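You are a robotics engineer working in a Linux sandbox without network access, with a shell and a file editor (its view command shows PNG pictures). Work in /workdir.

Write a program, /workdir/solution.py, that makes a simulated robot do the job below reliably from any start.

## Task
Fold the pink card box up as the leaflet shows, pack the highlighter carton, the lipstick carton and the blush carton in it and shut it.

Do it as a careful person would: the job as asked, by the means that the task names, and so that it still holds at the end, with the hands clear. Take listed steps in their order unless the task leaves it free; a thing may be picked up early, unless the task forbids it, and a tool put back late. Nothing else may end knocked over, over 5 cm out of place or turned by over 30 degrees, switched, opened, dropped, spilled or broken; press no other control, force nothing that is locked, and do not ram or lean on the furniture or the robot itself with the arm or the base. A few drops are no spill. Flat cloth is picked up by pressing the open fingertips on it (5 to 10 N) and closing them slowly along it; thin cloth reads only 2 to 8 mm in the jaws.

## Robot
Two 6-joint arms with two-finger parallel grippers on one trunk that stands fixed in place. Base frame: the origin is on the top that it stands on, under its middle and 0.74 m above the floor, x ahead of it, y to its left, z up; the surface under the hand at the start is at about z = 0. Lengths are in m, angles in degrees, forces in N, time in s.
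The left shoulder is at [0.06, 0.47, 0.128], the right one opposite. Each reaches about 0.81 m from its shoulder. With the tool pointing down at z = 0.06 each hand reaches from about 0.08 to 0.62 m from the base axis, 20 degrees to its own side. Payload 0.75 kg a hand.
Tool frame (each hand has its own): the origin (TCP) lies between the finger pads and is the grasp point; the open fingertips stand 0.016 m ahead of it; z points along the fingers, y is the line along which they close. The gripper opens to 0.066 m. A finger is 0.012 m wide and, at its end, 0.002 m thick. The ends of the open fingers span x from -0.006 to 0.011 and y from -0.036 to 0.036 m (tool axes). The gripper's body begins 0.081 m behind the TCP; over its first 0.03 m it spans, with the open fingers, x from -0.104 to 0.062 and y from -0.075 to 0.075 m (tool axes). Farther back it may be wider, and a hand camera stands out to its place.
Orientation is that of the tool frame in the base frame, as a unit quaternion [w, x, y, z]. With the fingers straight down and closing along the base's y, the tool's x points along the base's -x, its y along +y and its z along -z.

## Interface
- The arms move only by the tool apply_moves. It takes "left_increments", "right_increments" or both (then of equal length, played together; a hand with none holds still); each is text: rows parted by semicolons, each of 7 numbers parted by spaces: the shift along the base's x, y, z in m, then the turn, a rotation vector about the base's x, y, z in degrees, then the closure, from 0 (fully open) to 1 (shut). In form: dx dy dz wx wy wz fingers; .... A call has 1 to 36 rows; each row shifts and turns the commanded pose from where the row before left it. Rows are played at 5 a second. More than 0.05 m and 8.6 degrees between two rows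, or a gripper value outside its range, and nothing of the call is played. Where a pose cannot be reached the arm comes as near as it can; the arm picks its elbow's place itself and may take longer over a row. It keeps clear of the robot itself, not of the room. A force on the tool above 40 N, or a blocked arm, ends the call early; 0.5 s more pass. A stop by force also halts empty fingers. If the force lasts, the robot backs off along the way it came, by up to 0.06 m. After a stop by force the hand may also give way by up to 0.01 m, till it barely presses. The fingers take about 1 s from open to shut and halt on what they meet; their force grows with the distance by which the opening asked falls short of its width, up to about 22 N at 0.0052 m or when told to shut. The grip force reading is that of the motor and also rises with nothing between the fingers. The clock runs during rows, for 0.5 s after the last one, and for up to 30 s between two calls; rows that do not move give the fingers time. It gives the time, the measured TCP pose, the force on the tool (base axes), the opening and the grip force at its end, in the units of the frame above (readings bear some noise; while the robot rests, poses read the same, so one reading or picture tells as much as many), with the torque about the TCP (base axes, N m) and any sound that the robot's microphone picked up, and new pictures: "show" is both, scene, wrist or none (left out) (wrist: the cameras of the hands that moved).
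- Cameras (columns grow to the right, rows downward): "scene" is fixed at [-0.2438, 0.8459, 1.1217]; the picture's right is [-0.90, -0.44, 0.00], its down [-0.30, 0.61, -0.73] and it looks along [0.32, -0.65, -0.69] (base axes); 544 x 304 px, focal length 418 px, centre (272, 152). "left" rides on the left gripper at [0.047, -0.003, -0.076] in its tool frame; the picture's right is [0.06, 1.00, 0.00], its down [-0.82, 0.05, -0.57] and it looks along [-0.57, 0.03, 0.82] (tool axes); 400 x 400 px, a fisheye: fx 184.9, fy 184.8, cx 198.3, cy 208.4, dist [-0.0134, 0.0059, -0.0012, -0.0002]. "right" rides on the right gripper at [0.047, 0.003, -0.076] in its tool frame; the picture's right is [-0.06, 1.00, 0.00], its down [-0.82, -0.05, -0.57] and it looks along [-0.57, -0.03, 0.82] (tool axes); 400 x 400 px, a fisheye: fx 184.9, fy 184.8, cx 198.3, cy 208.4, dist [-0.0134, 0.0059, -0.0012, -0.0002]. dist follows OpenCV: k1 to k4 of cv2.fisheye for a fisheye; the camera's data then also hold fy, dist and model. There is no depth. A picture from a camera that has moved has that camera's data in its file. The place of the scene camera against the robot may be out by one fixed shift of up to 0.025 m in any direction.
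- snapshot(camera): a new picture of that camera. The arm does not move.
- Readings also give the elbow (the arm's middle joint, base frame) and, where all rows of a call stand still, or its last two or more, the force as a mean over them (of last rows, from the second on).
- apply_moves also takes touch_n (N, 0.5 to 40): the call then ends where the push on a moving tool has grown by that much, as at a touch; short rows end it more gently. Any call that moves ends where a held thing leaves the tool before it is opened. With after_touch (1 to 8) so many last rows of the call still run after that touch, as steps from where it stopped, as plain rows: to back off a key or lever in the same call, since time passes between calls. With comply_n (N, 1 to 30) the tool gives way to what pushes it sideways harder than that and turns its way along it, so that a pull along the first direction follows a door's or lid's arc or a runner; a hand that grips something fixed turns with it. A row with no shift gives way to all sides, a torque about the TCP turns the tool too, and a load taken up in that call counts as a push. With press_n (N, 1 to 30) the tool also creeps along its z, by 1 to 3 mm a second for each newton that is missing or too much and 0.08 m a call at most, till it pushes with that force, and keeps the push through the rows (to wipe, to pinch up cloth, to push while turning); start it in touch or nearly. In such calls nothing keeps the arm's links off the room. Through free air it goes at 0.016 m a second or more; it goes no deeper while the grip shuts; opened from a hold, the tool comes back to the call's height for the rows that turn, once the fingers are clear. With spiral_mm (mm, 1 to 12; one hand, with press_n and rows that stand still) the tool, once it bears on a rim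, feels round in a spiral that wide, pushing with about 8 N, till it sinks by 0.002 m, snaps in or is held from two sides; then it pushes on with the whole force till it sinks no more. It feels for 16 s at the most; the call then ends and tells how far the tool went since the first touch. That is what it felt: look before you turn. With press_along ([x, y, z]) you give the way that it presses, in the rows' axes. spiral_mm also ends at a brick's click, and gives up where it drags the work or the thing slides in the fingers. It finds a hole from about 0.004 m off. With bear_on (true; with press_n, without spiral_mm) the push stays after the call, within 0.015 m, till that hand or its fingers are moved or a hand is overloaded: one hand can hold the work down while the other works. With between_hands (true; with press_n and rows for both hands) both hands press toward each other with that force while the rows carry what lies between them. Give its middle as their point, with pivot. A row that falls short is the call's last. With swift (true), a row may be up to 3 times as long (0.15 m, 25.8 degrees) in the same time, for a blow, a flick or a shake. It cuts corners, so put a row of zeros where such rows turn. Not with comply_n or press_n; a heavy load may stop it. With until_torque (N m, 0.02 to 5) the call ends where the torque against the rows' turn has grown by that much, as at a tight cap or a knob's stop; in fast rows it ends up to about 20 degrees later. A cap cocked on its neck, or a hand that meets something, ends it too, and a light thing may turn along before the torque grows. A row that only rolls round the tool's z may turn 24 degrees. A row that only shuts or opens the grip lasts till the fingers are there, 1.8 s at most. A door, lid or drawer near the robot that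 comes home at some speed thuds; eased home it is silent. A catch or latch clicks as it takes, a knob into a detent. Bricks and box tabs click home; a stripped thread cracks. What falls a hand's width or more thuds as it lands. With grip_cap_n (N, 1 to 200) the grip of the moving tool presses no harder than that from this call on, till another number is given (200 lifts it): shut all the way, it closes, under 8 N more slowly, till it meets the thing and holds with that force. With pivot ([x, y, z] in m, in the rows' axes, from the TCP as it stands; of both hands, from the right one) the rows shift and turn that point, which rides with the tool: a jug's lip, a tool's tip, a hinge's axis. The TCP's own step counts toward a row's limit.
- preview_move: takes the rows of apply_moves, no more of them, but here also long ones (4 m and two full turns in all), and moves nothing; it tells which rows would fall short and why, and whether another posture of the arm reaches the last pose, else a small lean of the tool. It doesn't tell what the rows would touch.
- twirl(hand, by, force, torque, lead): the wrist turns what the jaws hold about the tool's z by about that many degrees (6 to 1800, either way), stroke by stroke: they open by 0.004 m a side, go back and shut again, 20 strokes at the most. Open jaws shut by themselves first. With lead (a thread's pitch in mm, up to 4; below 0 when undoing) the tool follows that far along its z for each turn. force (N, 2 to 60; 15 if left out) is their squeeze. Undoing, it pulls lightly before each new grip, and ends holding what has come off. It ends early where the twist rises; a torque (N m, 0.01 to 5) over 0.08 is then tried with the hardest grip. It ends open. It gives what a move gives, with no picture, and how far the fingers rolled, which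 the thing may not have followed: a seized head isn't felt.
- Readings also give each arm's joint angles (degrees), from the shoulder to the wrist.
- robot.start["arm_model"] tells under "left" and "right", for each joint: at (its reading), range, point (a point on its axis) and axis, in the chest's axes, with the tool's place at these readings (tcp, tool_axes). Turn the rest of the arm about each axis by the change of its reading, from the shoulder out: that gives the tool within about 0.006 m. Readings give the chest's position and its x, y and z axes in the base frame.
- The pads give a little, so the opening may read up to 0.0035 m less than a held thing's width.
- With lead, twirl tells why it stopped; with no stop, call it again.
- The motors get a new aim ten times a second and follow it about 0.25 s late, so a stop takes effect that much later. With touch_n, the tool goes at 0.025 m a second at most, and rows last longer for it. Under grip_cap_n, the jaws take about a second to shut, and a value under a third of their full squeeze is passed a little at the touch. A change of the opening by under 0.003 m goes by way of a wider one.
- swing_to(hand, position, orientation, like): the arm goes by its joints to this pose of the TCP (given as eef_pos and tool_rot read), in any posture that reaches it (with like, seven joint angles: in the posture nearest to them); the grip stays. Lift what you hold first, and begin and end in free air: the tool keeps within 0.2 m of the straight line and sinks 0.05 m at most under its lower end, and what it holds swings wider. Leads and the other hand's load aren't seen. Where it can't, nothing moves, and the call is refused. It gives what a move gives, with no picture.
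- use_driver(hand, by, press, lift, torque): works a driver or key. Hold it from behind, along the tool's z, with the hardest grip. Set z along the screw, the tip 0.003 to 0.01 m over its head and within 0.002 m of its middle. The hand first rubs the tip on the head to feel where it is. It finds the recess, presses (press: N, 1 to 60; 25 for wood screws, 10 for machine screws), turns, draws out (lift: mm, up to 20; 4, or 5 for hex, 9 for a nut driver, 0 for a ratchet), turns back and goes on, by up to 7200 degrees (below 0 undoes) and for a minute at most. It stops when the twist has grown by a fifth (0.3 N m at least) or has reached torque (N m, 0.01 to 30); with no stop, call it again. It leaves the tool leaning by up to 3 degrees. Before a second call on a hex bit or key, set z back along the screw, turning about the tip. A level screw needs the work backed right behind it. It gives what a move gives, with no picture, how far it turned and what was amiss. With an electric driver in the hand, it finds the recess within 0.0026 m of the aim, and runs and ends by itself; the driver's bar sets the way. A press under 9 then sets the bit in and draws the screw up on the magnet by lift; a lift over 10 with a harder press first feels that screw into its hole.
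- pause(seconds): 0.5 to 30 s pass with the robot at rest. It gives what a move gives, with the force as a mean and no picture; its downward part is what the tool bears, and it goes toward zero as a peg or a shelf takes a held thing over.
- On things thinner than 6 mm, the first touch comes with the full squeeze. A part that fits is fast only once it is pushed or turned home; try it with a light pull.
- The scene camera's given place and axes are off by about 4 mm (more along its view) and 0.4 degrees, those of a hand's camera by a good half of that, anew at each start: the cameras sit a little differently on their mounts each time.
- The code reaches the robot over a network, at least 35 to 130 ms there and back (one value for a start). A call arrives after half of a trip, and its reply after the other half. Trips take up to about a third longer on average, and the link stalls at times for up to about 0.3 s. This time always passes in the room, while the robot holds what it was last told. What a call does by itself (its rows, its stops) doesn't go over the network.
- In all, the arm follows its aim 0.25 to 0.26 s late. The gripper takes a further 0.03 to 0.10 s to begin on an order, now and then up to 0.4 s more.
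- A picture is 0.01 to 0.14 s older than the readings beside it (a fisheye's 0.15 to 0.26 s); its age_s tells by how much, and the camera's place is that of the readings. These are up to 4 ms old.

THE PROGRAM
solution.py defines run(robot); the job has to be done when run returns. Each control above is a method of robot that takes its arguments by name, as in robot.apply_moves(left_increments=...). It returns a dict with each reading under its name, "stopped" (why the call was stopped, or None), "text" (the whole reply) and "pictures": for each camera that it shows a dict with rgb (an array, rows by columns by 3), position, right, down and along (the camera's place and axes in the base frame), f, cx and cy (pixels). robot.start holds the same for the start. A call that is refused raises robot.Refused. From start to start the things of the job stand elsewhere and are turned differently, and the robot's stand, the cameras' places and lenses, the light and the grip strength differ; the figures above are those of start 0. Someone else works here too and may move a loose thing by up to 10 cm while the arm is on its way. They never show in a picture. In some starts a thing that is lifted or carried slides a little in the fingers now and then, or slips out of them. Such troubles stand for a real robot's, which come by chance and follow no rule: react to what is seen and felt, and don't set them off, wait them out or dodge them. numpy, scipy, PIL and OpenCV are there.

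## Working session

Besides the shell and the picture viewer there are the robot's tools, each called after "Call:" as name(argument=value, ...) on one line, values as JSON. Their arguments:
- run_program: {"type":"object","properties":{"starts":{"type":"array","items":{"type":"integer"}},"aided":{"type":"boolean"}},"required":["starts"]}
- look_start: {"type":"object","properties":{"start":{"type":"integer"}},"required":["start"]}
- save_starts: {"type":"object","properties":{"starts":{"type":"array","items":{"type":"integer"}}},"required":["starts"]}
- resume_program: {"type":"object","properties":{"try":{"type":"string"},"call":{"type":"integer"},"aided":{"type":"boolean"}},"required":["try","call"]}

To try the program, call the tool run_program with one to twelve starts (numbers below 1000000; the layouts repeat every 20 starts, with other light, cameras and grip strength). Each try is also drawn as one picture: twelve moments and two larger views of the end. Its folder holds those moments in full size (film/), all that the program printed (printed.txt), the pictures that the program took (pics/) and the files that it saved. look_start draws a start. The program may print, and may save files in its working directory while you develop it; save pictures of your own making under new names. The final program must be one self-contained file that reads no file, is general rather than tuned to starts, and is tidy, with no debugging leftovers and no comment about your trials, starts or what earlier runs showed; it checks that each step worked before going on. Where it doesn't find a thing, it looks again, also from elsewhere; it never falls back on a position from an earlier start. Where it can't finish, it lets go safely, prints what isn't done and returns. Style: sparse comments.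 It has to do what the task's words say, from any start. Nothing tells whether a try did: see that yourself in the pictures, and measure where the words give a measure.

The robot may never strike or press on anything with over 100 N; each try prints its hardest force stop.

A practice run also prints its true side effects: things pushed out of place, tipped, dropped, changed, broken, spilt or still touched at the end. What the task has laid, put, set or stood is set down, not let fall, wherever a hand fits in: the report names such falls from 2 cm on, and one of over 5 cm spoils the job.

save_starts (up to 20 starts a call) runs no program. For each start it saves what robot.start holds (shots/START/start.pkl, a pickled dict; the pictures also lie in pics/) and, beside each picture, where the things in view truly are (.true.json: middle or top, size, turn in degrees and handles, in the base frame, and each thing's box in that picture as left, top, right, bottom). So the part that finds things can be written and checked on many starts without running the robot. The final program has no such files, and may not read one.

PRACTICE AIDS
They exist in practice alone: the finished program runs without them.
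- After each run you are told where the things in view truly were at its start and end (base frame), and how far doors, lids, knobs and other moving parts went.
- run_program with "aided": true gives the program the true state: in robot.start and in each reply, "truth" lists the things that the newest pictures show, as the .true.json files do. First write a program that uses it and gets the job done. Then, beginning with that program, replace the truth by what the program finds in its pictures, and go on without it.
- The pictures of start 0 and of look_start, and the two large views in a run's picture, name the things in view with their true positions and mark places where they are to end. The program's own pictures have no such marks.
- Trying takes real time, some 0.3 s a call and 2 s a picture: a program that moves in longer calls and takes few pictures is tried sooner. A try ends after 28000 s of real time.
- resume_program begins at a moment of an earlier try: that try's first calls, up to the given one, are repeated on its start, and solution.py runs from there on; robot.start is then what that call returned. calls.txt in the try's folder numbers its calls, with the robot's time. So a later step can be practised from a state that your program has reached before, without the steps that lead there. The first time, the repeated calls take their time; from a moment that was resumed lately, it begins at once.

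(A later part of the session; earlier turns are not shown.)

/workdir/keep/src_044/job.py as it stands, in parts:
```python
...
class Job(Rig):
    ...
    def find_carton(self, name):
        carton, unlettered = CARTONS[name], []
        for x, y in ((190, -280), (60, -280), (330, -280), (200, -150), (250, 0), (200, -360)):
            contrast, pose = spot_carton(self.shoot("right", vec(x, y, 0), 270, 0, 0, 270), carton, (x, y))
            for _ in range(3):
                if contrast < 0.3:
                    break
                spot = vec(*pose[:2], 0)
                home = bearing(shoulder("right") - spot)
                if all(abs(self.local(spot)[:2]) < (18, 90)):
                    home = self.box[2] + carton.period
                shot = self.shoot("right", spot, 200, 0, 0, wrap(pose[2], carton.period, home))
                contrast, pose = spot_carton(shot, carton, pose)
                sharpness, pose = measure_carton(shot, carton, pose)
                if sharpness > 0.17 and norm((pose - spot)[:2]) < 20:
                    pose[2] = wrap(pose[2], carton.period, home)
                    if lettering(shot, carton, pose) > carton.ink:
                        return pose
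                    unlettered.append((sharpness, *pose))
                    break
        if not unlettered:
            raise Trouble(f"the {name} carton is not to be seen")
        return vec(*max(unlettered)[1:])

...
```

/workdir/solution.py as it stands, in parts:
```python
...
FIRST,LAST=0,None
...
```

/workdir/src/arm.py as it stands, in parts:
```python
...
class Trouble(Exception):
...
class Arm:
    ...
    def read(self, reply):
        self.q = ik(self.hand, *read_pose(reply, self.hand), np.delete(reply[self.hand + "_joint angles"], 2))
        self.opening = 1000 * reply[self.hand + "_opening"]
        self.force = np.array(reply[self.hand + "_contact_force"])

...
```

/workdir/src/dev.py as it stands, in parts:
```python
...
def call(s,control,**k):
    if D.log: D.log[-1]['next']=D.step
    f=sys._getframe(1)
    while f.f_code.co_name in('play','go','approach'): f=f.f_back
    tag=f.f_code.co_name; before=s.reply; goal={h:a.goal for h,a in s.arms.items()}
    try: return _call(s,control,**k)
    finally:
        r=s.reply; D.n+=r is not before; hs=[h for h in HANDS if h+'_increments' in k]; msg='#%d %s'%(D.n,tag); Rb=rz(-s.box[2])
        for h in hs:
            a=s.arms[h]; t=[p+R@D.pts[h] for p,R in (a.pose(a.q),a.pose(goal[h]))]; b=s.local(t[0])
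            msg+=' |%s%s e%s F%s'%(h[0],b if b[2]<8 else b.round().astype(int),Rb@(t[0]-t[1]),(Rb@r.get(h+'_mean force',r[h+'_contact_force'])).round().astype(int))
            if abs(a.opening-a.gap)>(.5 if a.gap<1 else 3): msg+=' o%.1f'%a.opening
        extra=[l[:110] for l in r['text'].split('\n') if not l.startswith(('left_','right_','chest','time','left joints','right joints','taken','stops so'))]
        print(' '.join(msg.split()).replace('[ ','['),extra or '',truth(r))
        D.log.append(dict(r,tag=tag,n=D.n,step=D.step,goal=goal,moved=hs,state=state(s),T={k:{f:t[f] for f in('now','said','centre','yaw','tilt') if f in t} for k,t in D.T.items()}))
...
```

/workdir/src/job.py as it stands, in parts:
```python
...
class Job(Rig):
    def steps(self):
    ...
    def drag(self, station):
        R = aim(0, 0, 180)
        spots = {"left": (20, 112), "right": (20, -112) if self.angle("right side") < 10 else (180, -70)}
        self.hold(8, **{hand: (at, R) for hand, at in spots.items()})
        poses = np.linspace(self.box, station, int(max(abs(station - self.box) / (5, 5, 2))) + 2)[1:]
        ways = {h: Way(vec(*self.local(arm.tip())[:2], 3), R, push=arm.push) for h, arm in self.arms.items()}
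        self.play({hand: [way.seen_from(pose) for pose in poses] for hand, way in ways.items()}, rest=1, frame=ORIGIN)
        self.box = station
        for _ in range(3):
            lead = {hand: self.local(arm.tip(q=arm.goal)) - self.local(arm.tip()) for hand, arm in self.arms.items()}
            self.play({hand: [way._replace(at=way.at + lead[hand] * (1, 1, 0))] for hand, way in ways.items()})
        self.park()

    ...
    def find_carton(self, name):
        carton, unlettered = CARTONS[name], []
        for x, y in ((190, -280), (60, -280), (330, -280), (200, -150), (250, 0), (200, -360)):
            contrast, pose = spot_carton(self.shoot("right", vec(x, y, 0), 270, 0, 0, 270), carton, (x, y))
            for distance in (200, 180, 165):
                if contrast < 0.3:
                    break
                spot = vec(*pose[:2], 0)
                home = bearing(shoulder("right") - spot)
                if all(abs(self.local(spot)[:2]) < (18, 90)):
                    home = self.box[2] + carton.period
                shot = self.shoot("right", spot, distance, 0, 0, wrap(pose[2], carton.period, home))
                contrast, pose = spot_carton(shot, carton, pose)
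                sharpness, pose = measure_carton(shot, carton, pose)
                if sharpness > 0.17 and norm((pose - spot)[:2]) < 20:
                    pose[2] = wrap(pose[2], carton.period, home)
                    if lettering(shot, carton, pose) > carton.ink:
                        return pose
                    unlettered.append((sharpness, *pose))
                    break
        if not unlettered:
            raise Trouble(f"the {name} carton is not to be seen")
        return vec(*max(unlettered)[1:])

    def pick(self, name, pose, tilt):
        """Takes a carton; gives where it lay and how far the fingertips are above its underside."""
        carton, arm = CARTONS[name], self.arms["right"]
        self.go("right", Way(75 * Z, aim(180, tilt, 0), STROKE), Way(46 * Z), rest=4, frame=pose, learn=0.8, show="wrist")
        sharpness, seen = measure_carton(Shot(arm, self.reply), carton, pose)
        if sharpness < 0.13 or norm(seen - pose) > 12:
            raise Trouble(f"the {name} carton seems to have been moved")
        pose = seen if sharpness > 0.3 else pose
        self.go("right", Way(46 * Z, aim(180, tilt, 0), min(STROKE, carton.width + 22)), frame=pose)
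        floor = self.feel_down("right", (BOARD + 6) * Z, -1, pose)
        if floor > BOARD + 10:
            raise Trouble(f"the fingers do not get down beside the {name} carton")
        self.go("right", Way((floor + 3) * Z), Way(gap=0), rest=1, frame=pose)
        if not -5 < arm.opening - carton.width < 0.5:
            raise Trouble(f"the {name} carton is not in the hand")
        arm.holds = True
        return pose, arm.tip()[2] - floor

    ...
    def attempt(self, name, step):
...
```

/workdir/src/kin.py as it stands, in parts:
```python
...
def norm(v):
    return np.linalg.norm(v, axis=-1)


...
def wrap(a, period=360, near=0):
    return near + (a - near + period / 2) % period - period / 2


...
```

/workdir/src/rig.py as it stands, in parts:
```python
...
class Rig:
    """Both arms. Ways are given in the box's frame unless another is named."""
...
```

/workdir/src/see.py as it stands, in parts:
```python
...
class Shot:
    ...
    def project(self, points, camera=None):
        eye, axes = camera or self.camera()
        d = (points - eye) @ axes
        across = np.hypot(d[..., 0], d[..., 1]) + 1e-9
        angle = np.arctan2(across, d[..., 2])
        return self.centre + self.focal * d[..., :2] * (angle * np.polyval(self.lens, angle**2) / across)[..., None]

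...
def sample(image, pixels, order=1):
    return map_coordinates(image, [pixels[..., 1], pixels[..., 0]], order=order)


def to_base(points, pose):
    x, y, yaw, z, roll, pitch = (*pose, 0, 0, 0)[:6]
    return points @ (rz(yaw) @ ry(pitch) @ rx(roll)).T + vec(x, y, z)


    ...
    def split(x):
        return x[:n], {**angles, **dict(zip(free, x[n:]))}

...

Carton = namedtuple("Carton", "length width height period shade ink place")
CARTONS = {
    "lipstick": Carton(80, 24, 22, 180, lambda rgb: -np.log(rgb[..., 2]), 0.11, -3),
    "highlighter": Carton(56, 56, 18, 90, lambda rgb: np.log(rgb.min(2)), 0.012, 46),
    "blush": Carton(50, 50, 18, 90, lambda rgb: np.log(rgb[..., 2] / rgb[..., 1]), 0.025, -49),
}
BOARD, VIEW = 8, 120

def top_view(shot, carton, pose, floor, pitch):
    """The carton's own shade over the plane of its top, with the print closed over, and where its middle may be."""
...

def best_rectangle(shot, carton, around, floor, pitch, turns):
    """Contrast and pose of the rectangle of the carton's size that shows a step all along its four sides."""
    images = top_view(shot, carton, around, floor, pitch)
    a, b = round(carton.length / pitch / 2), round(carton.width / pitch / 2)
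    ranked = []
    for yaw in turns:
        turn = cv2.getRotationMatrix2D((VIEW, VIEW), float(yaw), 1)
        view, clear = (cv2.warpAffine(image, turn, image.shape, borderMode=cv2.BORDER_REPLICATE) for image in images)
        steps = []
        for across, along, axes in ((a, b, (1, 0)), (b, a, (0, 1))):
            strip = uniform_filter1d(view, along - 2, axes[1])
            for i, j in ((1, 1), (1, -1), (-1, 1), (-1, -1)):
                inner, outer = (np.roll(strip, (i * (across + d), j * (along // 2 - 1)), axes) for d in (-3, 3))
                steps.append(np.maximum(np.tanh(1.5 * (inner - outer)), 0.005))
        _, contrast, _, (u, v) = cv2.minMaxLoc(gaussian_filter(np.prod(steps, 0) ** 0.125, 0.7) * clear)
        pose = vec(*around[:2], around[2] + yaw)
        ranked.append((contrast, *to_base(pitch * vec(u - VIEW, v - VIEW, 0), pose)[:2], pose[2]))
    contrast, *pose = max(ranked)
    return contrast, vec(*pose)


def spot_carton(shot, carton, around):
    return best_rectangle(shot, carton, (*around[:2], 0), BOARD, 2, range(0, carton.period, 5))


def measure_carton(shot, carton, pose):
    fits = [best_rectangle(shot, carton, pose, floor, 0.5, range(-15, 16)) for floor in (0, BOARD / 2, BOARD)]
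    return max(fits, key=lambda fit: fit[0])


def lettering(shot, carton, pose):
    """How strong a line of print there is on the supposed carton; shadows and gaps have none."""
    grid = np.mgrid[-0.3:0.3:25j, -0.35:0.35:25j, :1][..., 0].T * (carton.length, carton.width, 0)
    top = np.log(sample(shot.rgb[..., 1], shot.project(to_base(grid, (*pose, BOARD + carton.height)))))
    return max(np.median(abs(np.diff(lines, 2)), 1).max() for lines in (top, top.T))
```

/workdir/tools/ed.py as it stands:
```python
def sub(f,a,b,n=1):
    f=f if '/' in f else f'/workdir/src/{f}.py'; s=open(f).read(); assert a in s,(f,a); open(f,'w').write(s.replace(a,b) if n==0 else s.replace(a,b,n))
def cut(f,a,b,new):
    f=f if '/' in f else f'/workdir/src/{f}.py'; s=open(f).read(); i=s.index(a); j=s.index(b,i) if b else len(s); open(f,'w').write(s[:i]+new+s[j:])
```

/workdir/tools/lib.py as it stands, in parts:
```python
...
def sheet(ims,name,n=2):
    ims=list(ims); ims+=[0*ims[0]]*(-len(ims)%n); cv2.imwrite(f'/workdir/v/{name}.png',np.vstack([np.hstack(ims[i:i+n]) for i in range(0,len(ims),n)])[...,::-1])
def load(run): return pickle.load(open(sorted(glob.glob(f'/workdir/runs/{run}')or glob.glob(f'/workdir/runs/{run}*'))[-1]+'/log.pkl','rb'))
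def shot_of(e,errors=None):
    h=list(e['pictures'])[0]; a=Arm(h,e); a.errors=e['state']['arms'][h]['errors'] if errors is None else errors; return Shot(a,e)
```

```bash
cd /workdir; cp -r src keep/src_045; W=150 ./pa 045 | grep -v -E 'f=4[0-9]\(8|fe=-28|^== 13|t=.* real' | head -70; ./pr 045_start220 170 | sed -n '/^== 10/,$p' | grep -a -v -E 'feel_down|park|set_down' | head -40
```

```text
## runs/045_start204

   INJECT 0
   ALL DONE
   glance 0.67@6 0.72@7 0.80@9 | cartons 0.24 0.568 0.59 0.40 0.72 0.189 0.63 0.80 0.42 0.195 0.44 0.33
## runs/045_start205

   INJECT 0
== 12 packing the blush carton t=827
   While packing the blush carton: the blush carton seems to have been moved
   ALL DONE
   glance 0.68@6 0.83@11 0.83@2 | cartons 0.41 0.632 0.68 0.38 0.69 0.145 0.63 0.76 0.43 0.144 0.04 0.42 0.146 0.46
## runs/045_start207

   INJECT 4
== 5 rolling over and locking the front wall t=388
   #142 c |r[-36 -20 27] e[1.7 2.1 3.5] F[-1 0 1] o33.8 ['stopped in row 4 (right hand): the held thing left the tool; '] iw=42
   ALL DONE
   glance 0.66@7 0.76@9 0.80@2 | cartons 0.19 0.179 0.49 0.30 0.70 0.043 0.64 0.71 0.38 0.089 0.45 0.28
## runs/045_start210

   INJECT 3
== 2 raising the left side t=181
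== 3 turning in the back ears t=231
   ALL DONE
   glance 0.63@7 0.67@6 0.79@3 | cartons 0.39 0.540 0.67 0.34 0.73 0.143 0.60 0.76 0.40 0.099 0.45 0.32
## runs/045_start212

   INJECT 0
== 5 rolling over and locking the front wall t=412
   #143 c |l[0 91 63] e[-11.8 0.4 7.2] F[-6 -4 -2] ['stopped in row 11 (left hand): the held thing left the tool; ']
   While rolling over and locking the front wall: stopped in row 11 (left hand): the held thing left the tool; 
== 5 rolling over and locking the front wall t=444
   #170 c |r[-37 -22 24] e[0.5 0.1 0.7] F[-4 0 1] ['stopped in row 4 (right hand): the held thing left the tool; '] pink(266 51 1 70/0) iw=46
   ALL DONE
   glance 0.68@6 0.71@7 0.83@11 | cartons 0.25 0.394 0.63 0.31 0.72 0.067 0.67 0.76 0.40 0.095 0.44 0.31
## runs/045_start214

   INJECT 0
   ALL DONE
   glance 0.68@6 0.80@9 0.82@7 | cartons 0.36 0.655 0.71 0.39 0.71 0.175 0.63 0.79 0.42 0.175 0.46 0.33
## runs/045_start216

   INJECT 5
== 2 raising the left side t=154
== 3 turning in the back ears t=202
   ALL DONE
   glance 0.63@6 0.71@9 0.72@7 | cartons 0.43 0.618 0.68 0.39 0.69 0.074 0.61 0.75 0.42 0.133 0.47 0.32
## runs/045_start218

   INJECT 4
   ALL DONE
   glance 0.64@7 0.78@6 0.85@9 | cartons 0.37 0.301 0.65 0.34 0.65 0.048 0.56 0.68 0.39 0.085 0.43 0.30
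## runs/045_start219

   INJECT 4
== 5 rolling over and locking the front wall t=397
   #143 c |r[-35 -20 28] e[2. 1.8 4.3] F[2 0 2] ['stopped in row 4 (right hand): the held thing left the tool; '] iw=42
   ALL DONE
   glance 0.60@7 0.69@6 0.73@11 | cartons 0.39 0.454 0.66 0.35 0.69 0.049 0.62 0.75 0.40 0.104 0.45 0.30
## runs/045_start220

   INJECT 3
== 10 packing the lipstick carton t=762
   While packing the lipstick carton: the lipstick carton seems to have been moved
== 10 packing the lipstick carton t=780
   While packing the lipstick carton: the lipstick carton seems to have been moved
== 10 packing the lipstick carton t=804
   While packing the lipstick carton: the lipstick carton seems to have been moved
== 10 packing the lipstick carton t=827
== 10 packing the lipstick carton t=762
#286 c |r[-260 5 177] e[1.6 -0.2 -1.1] F[-4 1 -3]  
  spot_carton 0.55 [ 109.1 -312.5   80. ]
#287 c |r[-307 72 108] e[-0.2 -0.2 -0.5] F[4 -1 1]  
  spot_carton 0.50 [  99.  -311.3   95. ]
  measure_carton 0.20 [  97.  -312.8   90. ]
  lettering 0.447
#288 c |r[-353 84 45] e[-1.3 0.6 -1.5] F[0 0 2]  
  measure_carton 0.53 [  90.  -314.4 -102. ]
While packing the lipstick carton: the lipstick carton seems to have been moved
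#289 c |l[261 26 168] e[1. 2.4 -1.5] F[-1 -2 -1]  
#290 c |l[261 26 168] e[1. 2.4 -1.5] F[-1 -2 -1]  
#291 c |r[-352 84 44] e[-0.5 0.3 -2.4] F[2 0 1]  
#292 c |r[-291 -72 171] e[0.3 -1.1 1. ] F[-3 2 -2]  
== 10 packing the lipstick carton t=780
#293 c |l[78 -36 178] e[-2.5 1.5 0.8] F[4 4 -2]  
  find_box [239.3  19.6  80.2] err [ 1.1 -1.  -0.2] share 0.96 rs=87(89) rbe=88(86) rfe=88(90) ls=88(90) lbe=88(86) lfe=91(90) fw=89(90) wt=96(84) iw=96(96) f=46(47) lw=9
#294 c |l[260 23 172] e[-0.4 -1.4 1.6] F[-2 -4 0]  
#295 c |r[-259 4 180] e[2.1 -1.1 1.5] F[-3 1 -3]  
  spot_carton 0.55 [ 109.1 -312.5   80. ]
#296 c |r[-307 71 110] e[-0.7 -0.8 1.6] F[4 -1 1]  
  spot_carton 0.49 [  99.1 -312.5   90. ]
  measure_carton 0.19 [  96.6 -312.9   89. ]
  lettering 0.474
#297 c |r[-353 84 46] e[-0.7 0.1 -0.3] F[0 0 3]  
  measure_carton 0.57 [  89.7 -314.6 -101. ]
While packing the lipstick carton: the lipstick carton seems to have been moved
#298 c |l[262 25 171] e[1.4 0.9 0.7] F[-2 -3 0]  
#299 c |l[261 25 171] e[1.2 0.9 0.8] F[-2 -3 0]  
#300 c |r[-352 84 45] e[-0.2 -0.1 -0.7] F[0 0 2]  
#301 c |r[-292 -73 171] e[0.1 -1.3 1.4] F[-3 2 -2]  
== 10 packing the lipstick carton t=804
#302 c |l[78 -37 177] e[-2.7 0.6 -0.2] F[4 4 -2]  
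  find_box [239.3  19.9  80.2] err [ 1.2 -0.6 -0.3] share 0.94 rs=87(89) rbe=88(86) rfe=88(90) ls=88(90) lbe=88(86) lfe=91(90) fw=89(90) wt=96(84) iw=96(96) f=46(47) lw=9
#303 c |l[261 22 170] e[0.5 -1.6 -0.2] F[-2 -4 1]  
#304 c |r[-261 3 180] e[0.9 -1.2 1.8] F[-3 1 -3]  
  spot_carton 0.54 [ 109.1 -312.5   80. ]
#305 c |r[-307 70 110] e[-0.1 -1. 1.6] F[4 -1 1]  
  spot_carton 0.49 [  99.1 -312.5   90. ]
  measure_carton 0.19 [  98.1 -313.    91. ]
```

```bash
cd /workdir && cat > /tmp/e.py <<'E'
from ed import *
sub('job','''        if sharpness < 0.13 or norm(seen - pose) > 12:
            raise Trouble(f"the {name} carton seems to have been moved")
        pose = seen if sharpness > 0.3 else pose
''','''        if sharpness > 0.3 and norm((seen - pose)[:2]) < 20:
            pose = seen
        elif sharpness < 0.13 or norm((seen - pose)[:2]) > 8:
            raise Trouble(f"the {name} carton seems to have been moved")
''')
sub('job','for distance in (200, 180, 165):','for distance, needed in ((200, 0.3), (170, 0.22), (160, 0.17)):')
sub('job','if sharpness > 0.17 and norm','if sharpness > needed and norm')
E
./py /tmp/e.py
./mk 045_start220:285 10-10
```

```text
steps 10 11
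```

Call:
resume_program(try="045_start220", call=285, aided=true)

```text
start 220: the program ran to its end; ended at 810 s after 25 calls; force stops 0; side effects: none; picture: runs/046_start220/film.png
truly, at the start (base frame, m): pink card box middle [0.155, -0.057, 0.001], turned -113.0 degrees; highlighter carton middle [0.01, -0.301, 0.017], turned -92.0 degrees; pink card box inside top [0.157, -0.058, 0.003], turned -113.0 degrees; lipstick carton middle [0.097, -0.313, 0.019], turned -103.0 degrees; blush carton middle [0.184, -0.325, 0.017], turned -106.0 degrees; white wash cloth middle [0.305, -0.492, 0.019], its own corners [[0.377, -0.445, 0.003], [0.37, -0.555, 0.003], [0.236, -0.451, 0.003], [0.378, -0.417, 0.013]], 36% lying open; pink card box right lid wing middle [0.282, -0.227, 0.001], turned to 0.0 degrees (shut 90.0, open 0.0); narrow work board middle [0.097, -0.313, 0.004], turned -98.0 degrees; pink card box right back ear middle [0.193, -0.201, 0.001], turned to 0.0 degrees (shut 90.0, open 0.0); pink card box lid flap middle [0.397, -0.16, 0.001], turned to 0.0 degrees (shut 90.0, open 0.0); pink card box lid middle [0.32, -0.127, 0.001], turned to -0.0 degrees (shut 90.0, open 0.0); pink card box right side middle [0.109, -0.166, 0.001], turned to -0.0 degrees (shut 90.0, open 0.0); pink card box back wall middle [0.24, -0.093, 0.001], turned to -0.0 degrees (shut 90.0, open 0.0); white tray middle [0.125, -0.712, 0.018], turned -90.0 degrees; pink card box left lid wing middle [0.365, -0.03, 0.001], turned to 0.0 degrees (shut 90.0, open 0.0)
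truly, at the end (base frame, m): pink card box middle [0.243, 0.024, 0.001], turned -9.0 degrees; highlighter carton middle [0.01, -0.301, 0.017], turned -92.0 degrees; pink card box inside top [0.244, 0.025, 0.003], turned -9.0 degrees; lipstick carton middle [0.246, 0.023, 0.014], turned -100.0 degrees; blush carton middle [0.184, -0.325, 0.017], turned -106.0 degrees; pink card box lid flap middle [0.279, 0.24, 0.114], turned to 47.3 degrees (shut 90.0, open 0.0); pink card box lid middle [0.27, 0.185, 0.06], turned to 0.3 degrees (shut 90.0, open 0.0); pink card box left lid wing middle [0.182, 0.191, 0.079], turned to 90.3 degrees (shut 90.0, open 0.0); pink card box right lid wing middle [0.354, 0.163, 0.079], turned to 91.3 degrees (shut 90.0, open 0.0); pink card box back wall middle [0.258, 0.111, 0.015], turned to 31.2 degrees (shut 90.0, open 0.0); narrow work board middle [0.097, -0.313, 0.004], turned -98.0 degrees; pink card box left back ear middle [0.192, 0.098, 0.028], turned to 86.1 degrees (shut 90.0, open 0.0); pink card box right back ear middle [0.316, 0.077, 0.028], turned to 86.1 degrees (shut 90.0, open 0.0); pink card box wall top middle [0.233, -0.038, 0.054], turned to 83.7 degrees (shut 90.0, open 0.0); white wash cloth middle [0.305, -0.492, 0.019], its own corners [[0.377, -0.445, 0.003], [0.37, -0.555, 0.003], [0.236, -0.451, 0.003], [0.378, -0.417, 0.013]], 36% lying open; pink card box front wall middle [0.233, -0.041, 0.028], turned to 89.5 degrees (shut 90.0, open 0.0)
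truly, parts that move: pink card box right lid wing turns from 90 (shut) to 0 (open) degrees: 0 at the start, 0 to 172 on the way, 91.3 at the end; pink card box right back ear turns from 90 (shut) to 0 (open) degrees: 0 at the start, -80.4 to 162 on the way, 86.1 at the end; pink card box lid flap turns from 90 (shut) to 0 (open) degrees: 0 at the start, 0 to 97.3 on the way, 47.3 at the end; pink card box lid turns from 90 (shut) to 0 (open) degrees: -0 at the start, -2.3 to 8.8 on the way, 0.3 at the end; pink card box right side turns from 90 (shut) to 0 (open) degrees: -0 at the start, -0 to 163.1 on the way, 89.3 at the end; pink card box back wall turns from 90 (shut) to 0 (open) degrees: -0 at the start, -1.3 to 84.3 on the way, 31.2 at the end; pink card box left lid wing turns from 90 (shut) to 0 (open) degrees: 0 at the start, 0 to 172 on the way, 90.3 at the end; pink card box right front ear turns from 90 (shut) to 0 (open) degrees: -0 at the start, -78.8 to 163.1 on the way, 89.6 at the end
```

```bash
cd /workdir && ./pr 046_start220 150 | grep -a -v -E 'feel_down|park|set_down' | head -24; ./pr 045_start221 130 | grep -a -E '_front' | head -14
cat > exp/inj.py <<'E'
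def main(job,steps):
    _p=Rig.go; seen={}
    def go(s,*a,**o):
        t=sys._getframe(1).f_code.co_name; _p(s,*a,**o); seen[t]=seen.get(t,0)+1
        if INJ and (t,seen[t])==INJ[0]: INJ.pop(0); seen.clear(); raise Trouble('emulated')
    Rig.go=go
    print("ALL DONE" if all(job.attempt(*s) for s in steps[FIRST:LAST]) else "NOT DONE")
INJ=[('roll_front',2),('roll_front',5),('lock_front',2)]
E
```

```text
runs/046_start220
== 10 packing the lipstick carton t=762
#286 shoot |r[-260 5 177] e[1.1 -0.1 -1.3] F[-3 1 -2]  
  spot_carton 0.55 [ 109.1 -312.5   80. ]
#287 shoot |r[-306 72 108] e[0.1 -0.1 -0.3] F[4 -1 1]  
  spot_carton 0.52 [  97.1 -312.5   90. ]
  measure_carton 0.20 [  96.6 -312.4   89. ]
#288 shoot |r[-309 90 76] e[-0.4 -0.4 -2.3] F[0 0 3]  
  spot_carton 0.54 [  94.6 -310.4   90. ]
  measure_carton 0.20 [  95.6 -312.5   88. ]
#289 shoot |r[-309 91 67] e[-0.3 -0.5 -1.6] F[0 0 3]  
  spot_carton 0.55 [  95.6 -310.5   90. ]
  measure_carton 0.24 [  95.5 -312.    88. ]
  lettering 1.041
#290 pick |r[-351 84 45] e[0.2 -1.1 -0.8] F[0 0 2]  
  measure_carton 0.56 [  89.9 -314.4 -102. ]
#291 pick |r[-354 92 46] e[0.9 1.1 0.4] F[3 -1 -2]  
#296 pick |r[-352 92 14] e[2.7 1.2 2.9] F[0 0 -1] o22.8  lips(96 -312 19 -12/0)
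#297 pack |r[-353 92 88] e[1.3 1.5 0.8] F[0 0 -4] o22.8  lips(95 -314 93 -12/0)
#298 pack |r[3 -3 93] e[1.3 0.4 5.2] F[-7 2 -1] o22.8  lips(244 24 99 -10/0)
  outline_share 1.00
#308 shoot |r[-29 -48 171] e[1. 0.6 -3.2] F[9 -3 2]  
  find_box [239.8  19.   80.2] err [-3.2 -5.  -0.8] share 0.99 rs=87(89) rbe=88(86) rfe=88(90) ls=88(90) lbe=88(86) lfe=91(90) fw=89(90) wt=96(84) iw=
  measure_carton 0.39 [243.1  17.5  80.2]
```

```bash
cd /workdir && cat > tools/tlip2.py <<'E'
from lib import *
import lib
from multiprocessing import Pool
src=open('/workdir/src/see.py').read(); i=src.index('def best_rectangle'); j=src.index('def spot_carton')
exec(src[i:j].replace('0.005))','FL[0] if across > along else 0.005))'),lib.__dict__); lib.FL=FL=[0.005]
c=CARTONS['lipstick']
def one(d):
    L=load(d.split('/')[-1]); o=[]
    es=[e for e in L if e['step']==10 and any(v[0] in('measure_carton','spot_carton') for v in e.get('vision',[]))]
    hov=[e for e in es if e['tag']=='pick'][0]; ref=[v for v in hov['vision'] if v[0]=='measure_carton'][0][2][1]
    first=es[0]; near=[e for e in es if e['n']<hov['n']][-1]
    absent=[e for e in L if e['step'] in(11,12) and any(v[0]=='spot_carton' for v in e.get('vision',[]))]
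    for FL[0] in (.005,.05,.12):
        con,p=spot_carton(shot_of(first),c,(190,-280)); s=shot_of(near); c2,p2=spot_carton(s,c,p); m,p3=measure_carton(s,c,p2); f=(0,0,0)
        for e in absent[:1]+absent[-2:-1]:
            s=shot_of(e); a,p4=spot_carton(s,c,(190,-280)); b,p5=measure_carton(s,c,p4); f=max(f,(a,b,lettering(s,c,p5)))
        o.append('%.2f(%3d) %.2f(%2d %3d) f %.2f %.2f %.2f'%(con,norm((p-ref)[:2]),m,norm((p3-ref)[:2]),wrap(p3[2]-ref[2],180),*f))
    return d[-3:]+' '+' | '.join(o)
with Pool(8) as P: print(*P.map(one,[d for d in sorted(glob.glob('/workdir/runs/04[245]*')) if '044_start204' not in d and int(d[-3:])%20 in (0,3,4,7,8,12,14,5,10)]),sep='\n')
E
time ./py tools/tlip2.py
```

```text
multiprocessing.pool.RemoteTraceback: 
"""
Traceback (most recent call last):
  File "/workdir/tools/tlip2.py", line 10, in one
    hov=[e for e in es if e['tag']=='pick'][0]; ref=[v for v in hov['vision'] if v[0]=='measure_carton'][0][2][1]
        ~~~~~~~~~~~~~~~~~~~~~~~~~~~~~~~~~~~^^^
IndexError: list index out of range
"""

The above exception was the direct cause of the following exception:

Traceback (most recent call last):
  File "/workdir/tools/tlip2.py", line 19, in <module>
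    with Pool(8) as P: print(*P.map(one,[d for d in sorted(glob.glob('/workdir/runs/04[245]*')) if '044_start204' not in d and int(d[-3:])%20 in (0,3,4,7,8,12,14,5,10)]),sep='\n')
                              ~~~~~^^^^^^^^^^^^^^^^^^^^^^^^^^^^^^^^^^^^^^^^^^^^^^^^^^^^^^^^^^^^^^^^^^^^^^^^^^^^^^^^^^^^^^^^^^^^^^^^^^^^^^^^^^^^^^^^^^^^^^^^^^^^^^^^^^^^^^
IndexError: list index out of range

real	0m26.251s
user	0m49.461s
sys	0m0.963s
```

```bash
cd /workdir && sed -i "s/if e\['tag'\]=='pick'\]/if e['vision'][0][0]=='measure_carton']/" tools/tlip2.py; time ./py tools/tlip2.py 2>&1 | tail -24
```

```text
103 0.44( 17) 0.27( 2  -1) f 0.24 0.16 0.03 | 0.44( 17) 0.27( 2  -1) f 0.28 0.17 0.04 | 0.44( 17) 0.27( 2  -1) f 0.32 0.21 0.04
105 0.57(  6) 0.41( 1   0) f 0.22 0.14 0.03 | 0.57(  6) 0.41( 1   0) f 0.23 0.11 0.02 | 0.57(  6) 0.41( 1   0) f 0.28 0.14 0.01
107 0.52( 19) 0.24( 4   6) f 0.28 0.11 0.02 | 0.52( 19) 0.24( 4   6) f 0.28 0.12 0.02 | 0.52( 19) 0.25( 1  -1) f 0.34 0.19 0.02
108 0.51( 13) 0.31( 1   0) f 0.24 0.09 0.05 | 0.51( 13) 0.31( 1   0) f 0.27 0.14 0.04 | 0.51( 13) 0.31( 1   0) f 0.33 0.15 0.02
110 0.62(  2) 0.40( 0   0) f 0.23 0.08 0.02 | 0.62(  2) 0.40( 0   0) f 0.23 0.09 0.02 | 0.62(  2) 0.40( 0   0) f 0.25 0.14 0.01
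112 0.52(  5) 0.42( 1   1) f 0.25 0.15 0.01 | 0.52(  5) 0.42( 1   1) f 0.25 0.16 0.02 | 0.52(  5) 0.42( 1   1) f 0.29 0.20 0.02
114 0.59( 18) 0.27( 2  -1) f 0.32 0.14 0.03 | 0.59( 18) 0.27( 2  -1) f 0.32 0.15 0.03 | 0.59( 18) 0.27( 2  -1) f 0.34 0.17 0.04
200 0.53( 18) 0.18( 9  15) f 0.27 0.09 0.02 | 0.53( 18) 0.18(14   0) f 0.28 0.16 0.01 | 0.53( 18) 0.22(14   0) f 0.34 0.17 0.01
203 0.45( 13) 0.33( 1   0) f 0.26 0.10 0.03 | 0.45( 13) 0.33( 1   0) f 0.26 0.11 0.06 | 0.45( 13) 0.33( 1   0) f 0.32 0.21 0.01
208 0.52( 19) 0.28( 2   0) f 0.26 0.09 0.03 | 0.52( 19) 0.28( 2   0) f 0.30 0.15 0.02 | 0.52( 19) 0.28( 2   0) f 0.37 0.19 0.02
204 0.57( 19) 0.24( 6   8) f 0.28 0.09 0.06 | 0.57( 19) 0.24( 6   8) f 0.28 0.16 0.02 | 0.57( 19) 0.24( 6   8) f 0.35 0.19 0.02
205 0.55(  6) 0.41( 1   0) f 0.28 0.13 0.03 | 0.55(  6) 0.41( 1   0) f 0.28 0.13 0.03 | 0.55(  6) 0.41( 1   0) f 0.31 0.18 0.01
207 0.55( 18) 0.19( 4   6) f 0.28 0.09 0.02 | 0.55( 18) 0.19( 4   6) f 0.28 0.10 0.06 | 0.55( 18) 0.21(20  -7) f 0.33 0.18 0.02
210 0.57(  1) 0.39( 0   0) f 0.22 0.04 0.02 | 0.57(  1) 0.39( 0   0) f 0.22 0.05 0.02 | 0.57(  1) 0.39( 0   0) f 0.24 0.19 0.04
212 0.58( 19) 0.25( 3   4) f 0.30 0.13 0.03 | 0.58( 19) 0.25( 3   4) f 0.30 0.15 0.02 | 0.58( 19) 0.25( 3   4) f 0.34 0.16 0.01
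214 0.51( 19) 0.36( 2   0) f 0.28 0.13 0.04 | 0.51( 19) 0.36( 2   0) f 0.28 0.17 0.01 | 0.51( 19) 0.36( 2   0) f 0.33 0.16 0.05
220 0.55( 19) 0.20( 7  12) f 0.00 0.00 0.00 | 0.55( 19) 0.20( 7  12) f 0.00 0.00 0.00 | 0.55( 19) 0.23(15   2) f 0.00 0.00 0.00
real	0m39.083s
user	1m15.012s
sys	0m0.731s
```

```bash
cd /workdir && cat > /tmp/a.py <<'E'
from lib import *
c=CARTONS['lipstick']; ims=[]
for run in ('045_start220','045_start207','045_start204'):
    L=load(run)
    es=[e for e in L if e['step']==10 and any(v[0] in('measure_carton','spot_carton') for v in e.get('vision',[]))]
    hov=[e for e in es if e['vision'][0][0]=='measure_carton'][0]; ref=hov['vision'][0][2][1]
    for e in es[:3]:
        s=shot_of(e); v,_=top_view(s,c,ref,8,.5)
        grid = to_base(.5 * np.mgrid[-VIEW : VIEW + 1, -VIEW : VIEW + 1, :1][..., 0].T, (*ref, 8 + c.height)); px=s.project(grid)
        im=np.dstack([sample(s.rgb[...,k],px) for k in range(3)]); print(im[120,45].round(),im[102,120].round(),im[115:125,100:140].mean((0,1)).round(),im[80,120].round(),im[160,120].round())
        ims.append(np.uint8(np.clip(im*2.2,0,255))[40:200]); ims.append(np.dstack([np.uint8(np.clip((v-v.max())*200+255,0,255))]*3)[40:200])
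sheet(ims,'a',6)
E
./py /tmp/a.py
```

```text
[57. 55. 57.] [75. 72. 69.] [87. 82. 76.] [82. 84. 88.] [41. 42. 43.]
[51. 50. 51.] [62. 58. 56.] [74. 69. 64.] [70. 72. 74.] [44. 44. 46.]
[35. 34. 34.] [42. 39. 36.] [59. 54. 50.] [78. 80. 83.] [53. 53. 55.]
[52. 53. 54.] [78. 78. 71.] [84. 82. 74.] [73. 78. 78.] [36. 39. 39.]
[48. 49. 49.] [62. 61. 55.] [72. 70. 62.] [60. 65. 65.] [40. 43. 42.]
[32. 33. 33.] [41. 41. 37.] [54. 52. 45.] [66. 70. 72.] [43. 45. 46.]
[64. 60. 57.] [75. 69. 61.] [92. 84. 73.] [94. 93. 91.] [46. 45. 43.]
[55. 52. 49.] [66. 61. 55.] [82. 75. 64.] [80. 79. 77.] [50. 49. 46.]
[40. 37. 34.] [50. 47. 40.] [57. 52. 44.] [74. 73. 70.] [54. 52. 50.]
```

View /workdir/v/a.png

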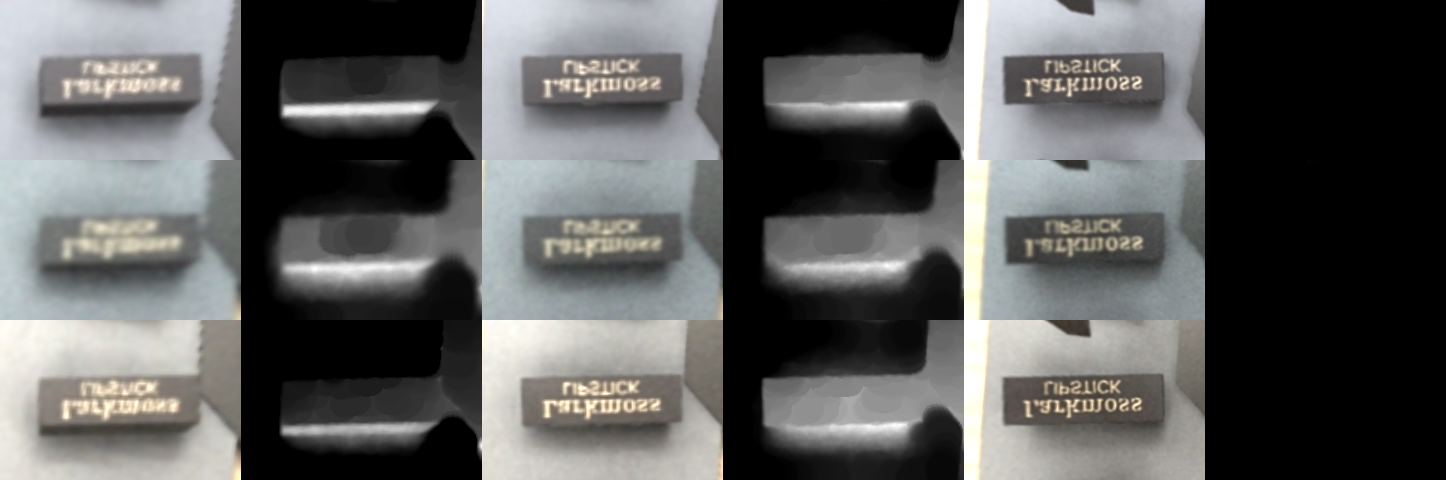

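```bash
cd /workdir && cat > /tmp/e.py <<'E'
from ed import *
sub('job','for distance, needed in ((200, 0.3), (170, 0.22), (160, 0.17)):','for _ in range(3):')
sub('job','spot, distance, 0, 0,','spot, 200, 0, 0,')
sub('job','if sharpness > needed and norm((pose - spot)[:2]) < 20:','if sharpness > carton.edge and norm((pose - spot)[:2]) < 22:')
sub('job','''                    if lettering(shot, carton, pose) > carton.ink:
                        return pose
                    unlettered.append((sharpness, *pose))''','''                    ink = lettering(shot, carton, pose) / carton.ink
                    if ink > 1:
                        return pose
                    unlettered.append((sharpness * (1 + ink), *pose))''')
sub('job','norm((seen - pose)[:2]) < 20:','norm((seen - pose)[:2]) < 25:')
cut('see','Carton = namedtuple','BOARD, VIEW','''# edge and ink are the least sharpness and print that count; place is the carton's y in the box.
Carton = namedtuple("Carton", "length width height period shade edge ink place")
CARTONS = {
    "lipstick": Carton(80, 24, 22, 180, lambda rgb: np.log(rgb) @ (0.4, 0, -1.4), 0.12, 0.11, -3),
    "highlighter": Carton(56, 56, 18, 90, lambda rgb: np.log(rgb.min(2)), 0.17, 0.012, 46),
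    "blush": Carton(50, 50, 18, 90, lambda rgb: np.log(rgb) @ (0, -1, 1), 0.17, 0.025, -49),
}
''')
E
./py /tmp/e.py; ./pr 045_start221 60 | grep -a -A1 -B1 '^== 5'; 
```

```text
== -> True
== 5 rolling over and locking the front wall t=386
#127 c |l[35 90 81] e[-2.1 -1.2 1.2] F[4 3 0]  
```

```bash
cd /workdir && sed -i "s/'play','go','approach'/'play','go','approach','c'/" src/dev.py && ./mk 045_start221:126 5-5 inj
```

```text
steps 5 6
```

Call:
resume_program(try="045_start221", call=126, aided=true)

```text
start 221: the program ran to its end; ended at 597 s after 90 calls; force stops 1, the hardest at 40 N; side effects: none; picture: runs/047_start221/film.png
truly, at the start (base frame, m): pink card box middle [0.165, -0.074, 0.001], turned -75.0 degrees; highlighter carton middle [0.281, -0.303, 0.017], turned 101.0 degrees; pink card box inside top [0.167, -0.074, 0.003], turned -75.0 degrees; lipstick carton middle [0.193, -0.311, 0.019], turned 90.0 degrees; blush carton middle [0.106, -0.319, 0.017], turned 87.0 degrees; pink card box lid middle [0.339, -0.028, 0.001], turned to -0.0 degrees (shut 90.0, open 0.0); pink card box back wall middle [0.254, -0.051, 0.001], turned to -0.0 degrees (shut 90.0, open 0.0); pink card box left lid wing middle [0.314, 0.076, 0.001], turned to 0.0 degrees (shut 90.0, open 0.0); pink card box left back ear middle [0.223, 0.063, 0.001], turned to 0.0 degrees (shut 90.0, open 0.0); pink card box lid flap middle [0.419, -0.006, 0.001], turned to 0.0 degrees (shut 90.0, open 0.0); pink card box right lid wing middle [0.369, -0.13, 0.001], turned to 0.0 degrees (shut 90.0, open 0.0); pink card box left side middle [0.135, 0.039, 0.001], turned to -0.0 degrees (shut 90.0, open 0.0); pink card box right back ear middle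 [0.284, -0.164, 0.001], turned to 0.0 degrees (shut 90.0, open 0.0); white wash cloth middle [0.305, -0.492, 0.019], its own corners [[0.378, -0.444, 0.003], [0.371, -0.555, 0.003], [0.236, -0.451, 0.003], [0.378, -0.417, 0.013]], 36% lying open; pink card box right side middle [0.196, -0.188, 0.001], turned to -0.0 degrees (shut 90.0, open 0.0); pink card box front wall middle [0.076, -0.098, 0.001], turned to -0.0 degrees (shut 90.0, open 0.0)
truly, at the end (base frame, m): pink card box middle [0.266, 0.046, 0.001], turned -18.0 degrees; highlighter carton middle [0.281, -0.303, 0.017], turned 101.0 degrees; pink card box inside top [0.266, 0.048, 0.003], turned -18.0 degrees; lipstick carton middle [0.193, -0.311, 0.019], turned 90.0 degrees; blush carton middle [0.106, -0.319, 0.017], turned 87.0 degrees; pink card box left lid wing middle [0.22, 0.253, 0.001], turned to 0.2 degrees (shut 90.0, open 0.0); narrow work board middle [0.193, -0.311, 0.004], turned 95.0 degrees; pink card box lid flap middle [0.347, 0.296, 0.001], turned to 0.1 degrees (shut 90.0, open 0.0); pink card box lid middle [0.321, 0.217, 0.001], turned to -0.1 degrees (shut 90.0, open 0.0); pink card box left back ear middle [0.226, 0.127, 0.028], turned to 86.1 degrees (shut 90.0, open 0.0); pink card box back wall middle [0.294, 0.134, 0.001], turned to 0.0 degrees (shut 90.0, open 0.0); pink card box inner wall middle [0.231, -0.06, 0.055], turned to 5.5 degrees (shut 90.0, open 0.0); pink card box right lid wing middle [0.424, 0.187, 0.001], turned to 0.3 degrees (shut 90.0, open 0.0); pink card box right back ear middle [0.346, 0.088, 0.029], turned to 85.9 degrees (shut 90.0, open 0.0); white wash cloth middle [0.305, -0.492, 0.019], its own corners [[0.378, -0.444, 0.003], [0.371, -0.555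, 0.003], [0.236, -0.451, 0.003], [0.378, -0.417, 0.013]], 36% lying open; pink card box left side middle [0.178, 0.075, 0.028], turned to 88.9 degrees (shut 90.0, open 0.0)
truly, parts that move: pink card box lid turns from 90 (shut) to 0 (open) degrees: -0 at the start, -0.1 to 0.2 on the way, -0.1 at the end; pink card box back wall turns from 90 (shut) to 0 (open) degrees: -0 at the start, -1.2 to 0.6 on the way, 0 at the end; pink card box left lid wing turns from 90 (shut) to 0 (open) degrees: 0 at the start, 0 to 0.2 on the way, 0.2 at the end; pink card box left back ear turns from 90 (shut) to 0 (open) degrees: 0 at the start, -80.4 to 162.1 on the way, 86.1 at the end; pink card box lid flap turns from 90 (shut) to 0 (open) degrees: 0 at the start, 0 to 0.1 on the way, 0.1 at the end; pink card box right lid wing turns from 90 (shut) to 0 (open) degrees: 0 at the start, 0 to 0.4 on the way, 0.3 at the end; pink card box left side turns from 90 (shut) to 0 (open) degrees: -0 at the start, -0 to 163.4 on the way, 88.9 at the end; pink card box right back ear turns from 90 (shut) to 0 (open) degrees: 0 at the start, -80.4 to 162.2 on the way, 85.9 at the end
```

```bash
cd /workdir && ./pr 047_start221 210 | grep -a -v -E 'feel_down|set_down|swing_home' | sed -E 's/e\[[^]]*\] //' | head -110
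```

```text
runs/047_start221
== 5 rolling over and locking the front wall t=386
#127 grip |l[35 91 81] F[4 3 0]  
  outline_share 0.95
#128 grip |l[24 91 29] F[0 0 2] o1.3  
#129 hold |r[-95 0 72] F[1 0 2]  
#130 hold |r[-94.6 -1.4 5.7] F[-2 1 17]  
#131 start_front |l[12 91 54] F[-6 -4 0] o1.3  pink(266 46 21 72/17) fw=17
#132 start_front |r[-126 0 69] F[6 0 -1]  
#133 start_front |l[24 91 29] F[-5 -4 -2] o1.3  pink(268 49 2 72/0) fw=16
#134 front |l[25 91 29] F[-2 0 8] o1.3  
#135 raise_front |r[-186 -21 18] F[-5 2 1]  
#136 raise_front |r[-180 -22 13] F[-4 1 1]  
#137 raise_front |r[-152 -23 49] F[-2 -1 -4]  pink(268 50 1 73/0) iw=5 wt=5 fw=32
#138 raise_front |r[-115 -23 80] F[-7 1 1]  iw=10 wt=11 fw=52
#139 raise_front |r[-68 -23 92] F[-8 0 0]  iw=6 wt=7 fw=82 rfe=89 lfe=89 rs=86
#140 roll_front |r[-59 -22 86] F[-7 0 0]  fw=89
#141 roll_front |r[-35 -25 80] F[-9 0 2]  pink(272 54 1 75/0) iw=13 wt=32 rfe=91
While rolling over and locking the front wall: emulated
#142 let_go |r[-56 -26 77] F[-6 0 1]  wt=40 lfe=91
#143 park |r[-316 -92 170] F[5 -2 2]  lfe=87 fw=49 wt=18 iw=1 rfe=86
#144 let_go |l[24 89 32] F[-1 0 -3]  pink(270 51 1 73/0)
#145 park |l[218 77 170] F[-1 -2 -3]  
== 5 rolling over and locking the front wall t=435
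#146 shoot |r[-30 -52 176] F[-9 2 -3]  
  find_box [271.   52.2  73.4] err [1.  1.2 0.4] share 0.98 rs=87(86) rbe=88(86) rfe=88(86) ls=87(89) lbe=88(86) lfe=94(87) fw=52(49) wt=-13(18) iw=31(1)
#147 park |r[-317 -94 171] F[4 -2 1]  
#148 grip |l[36 89 80] F[3 3 0]  
  outline_share 0.97
#149 grip |l[24 92 28] F[1 0 2] o1.3  
#150 front |l[24 92 28] F[-1 -1 6] o1.3  
#151 raise_front |r[-139 -22 81] F[-6 1 -2]  
#152 raise_front |r[-134 -22 75] F[-6 1 -1]  
#153 raise_front |r[-107 -22 83] F[-7 1 0]  fw=58
#154 raise_front |r[-89 -22 89] F[-7 1 0]  fw=68
#155 raise_front |r[-69 -22 91] F[-8 1 -1]  wt=21 fw=79 rfe=88 lfe=89
#156 roll_front |r[-58 -21 84] F[-7 1 0]  fw=87
#157 roll_front |r[-34 -22 79] F[-8 0 2]  pink(270 53 1 74/0) iw=11 wt=42 fw=90 rfe=92
#158 roll_front |r[-22 -22 56] F[-7 1 1]  wt=80 fw=89
#159 roll_front |r[-24 -22 44] F[1 0 5]  wt=98 rfe=90 rs=90
#160 roll_front |r[-28 -21 34] F[0 0 5]  pink(269 51 1 72/0) iw=26
While rolling over and locking the front wall: emulated
#161 let_go |r[-47 -21 34] F[6 -1 1]  iw=20
#162 park |r[-321 -84 174] F[4 -2 0]  fw=51 iw=9 wt=55 rfe=86
#163 let_go |l[23 90 32] F[-2 -2 -3]  lfe=87
#164 park |l[215 76 170] F[-1 -2 -1]  
== 5 rolling over and locking the front wall t=478
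#165 shoot |r[-28 -51 173] F[-10 2 -4]  rs=88
  find_box [270.5  52.1  72.8] err [1.5 1.1 0.8] share 0.94 rs=87(88) rbe=88(86) rfe=88(86) ls=87(89) lbe=88(86) lfe=94(87) fw=52(51) wt=91(55) iw=83(9)
#166 park |r[-321 -83 171] F[3 -2 2]  
#167 grip |l[37 91 78] F[4 4 1]  
#168 grip |l[24 91 30] F[0 0 2] o1.3  pink(270 51 1 73/0)
#169 front |l[24 91 30] F[-2 -1 9] o1.3  
#170 raise_front |r[-104 -22 93] F[-6 1 0]  
#171 raise_front |r[-96 -23 89] F[-6 2 0]  
#172 raise_front |r[-80 -21 91] F[-7 2 -1]  
#173 raise_front |r[-74 -22 91] F[-6 0 -2]  wt=57
#174 raise_front |r[-68 -22 92] F[-6 1 0]  fw=56
#175 roll_front |r[-58 -22 86] F[-6 2 1]  wt=67
#176 roll_front |r[-34 -22 78] F[-7 0 1]  iw=11 wt=70 fw=52
#177 roll_front |r[-24 -22 55] F[-10 1 2]  wt=79
#178 roll_front |r[-26 -22 46] F[-1 0 12]  iw=13 wt=102 fw=44
#179 roll_front |r[-33 -28 48] F[-17 0 23]  pink(274 59 1 76/0) iw=4 wt=109 rfe=106 fw=49 lfe=106 rs=90
#180 roll_front |r[-38 -28 48] F[-9 0 29] o37.4  iw=-4 wt=116 rfe=100 lfe=99
#181 lock_front |r[-39 -28 45] F[5 -1 5] o42.2 ['stopped in row 3 (right hand): the force on the tool passed its limit at 40 N (the readings are from after the'] pink(274 60 1 77/0) iw=8 wt=10
While rolling over and locking the front wall: stopped in row 3 (right hand): the force on the tool passed its limit at 40 N (the readings are from after the stop); the commanded pose is now the measured one
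#182 let_go |r[-54 -29 48] F[-2 0 2]  pink(275 59 1 76/0) rfe=86 wt=79 fw=39 rs=88
#183 park |r[-319 -88 170] F[5 -3 1]  pink(273 57 1 75/0) fw=44 wt=65
#185 let_go |l[28 90 30] F[0 0 0]  lfe=86
#186 park |l[214 81 168] F[-1 -2 -1]  
== 5 rolling over and locking the front wall t=526
#188 shoot |r[-27 -53 175] F[-10 2 -4]  
  find_box [274.2  58.2  74.9] err [ 1.2  1.2 -0.1] share 0.95 rs=87(88) rbe=88(86) rfe=88(86) ls=87(89) lbe=88(86) lfe=94(86) fw=46(44) wt=82(65) iw=92(6)
#189 park |r[-319 -91 169] F[4 -2 1]  
#190 grip |l[2 90 83] F[5 3 0]  
  outline_share 0.82
#191 grip |l[3 90 29] F[1 0 2] o1.3  pink(275 57 1 75/0)
#192 carry |l[0 90 31] F[4 3 0] o1.3  pink(265 47 3 72/1)
#193 carry |l[0 90 31] F[0 0 0]  pink(265 47 1 72/0)
#194 park |l[219 76 169] F[-2 -3 0]  
#195 shoot |r[-29 -52 174] F[-8 1 -3]  
  find_box [266.5  47.3  72.6] err [1.5 0.3 0.6] share 0.97 rs=87(88) rbe=88(86) rfe=88(86) ls=87(89) lbe=88(86) lfe=94(86) fw=46(44) wt=82(65) iw=92(6)
#196 park |r[-314 -98 171] F[3 -2 2]  
#197 grip |l[37 90 79] F[3 3 0]  
  outline_share 0.87
#198 grip |l[26 91 29] F[0 -1 2] o1.3  
#199 front |l[26 91 29] F[0 0 6] o1.3  
#200 raise_front |r[-103 -22 95] F[-5 1 0]  
#201 raise_front |r[-97 -23 90] F[-6 1 0]  
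#202 raise_front |r[-81 -22 91] F[-7 1 -2]  
#203 raise_front |r[-74 -23 91] F[-6 1 -1]  
#204 raise_front |r[-68 -21 92] F[-7 1 0]  
#205 roll_front |r[-59 -21 86] F[-7 1 0]  
#206 roll_front |r[-35 -21 78] F[-7 1 0]  wt=68 fw=36
#207 roll_front |r[-23 -20 55] F[-8 2 0]  fw=20 wt=80
#208 roll_front |r[-24 -19 40] F[0 1 4]  iw=10 fw=8 wt=93
#209 roll_front |r[-30 -21 30] F[2 0 3]  fw=24 iw=6 wt=65
#210 roll_front |r[-38 -23 22] F[4 -1 2]  
#211 lock_front |r[-37 -23 12] F[-8 2 -1]  
#212 lock_front |r[-62.3 -22.7 7. ] F[11 -1 0]  rfe=89
While rolling over and locking the front wall: emulated
#213 let_go |r[-63.8 -22.6 7.2] F[6 0 -2]  rfe=86 fw=21
#214 park |r[-312 -92 169] F[4 -2 1]  fw=24
#215 let_go |l[24 90 31] F[0 0 -2]  
#216 park |l[222 76 168] F[-1 -2 -2]  
NOT DONE
t=597 real 1028
```

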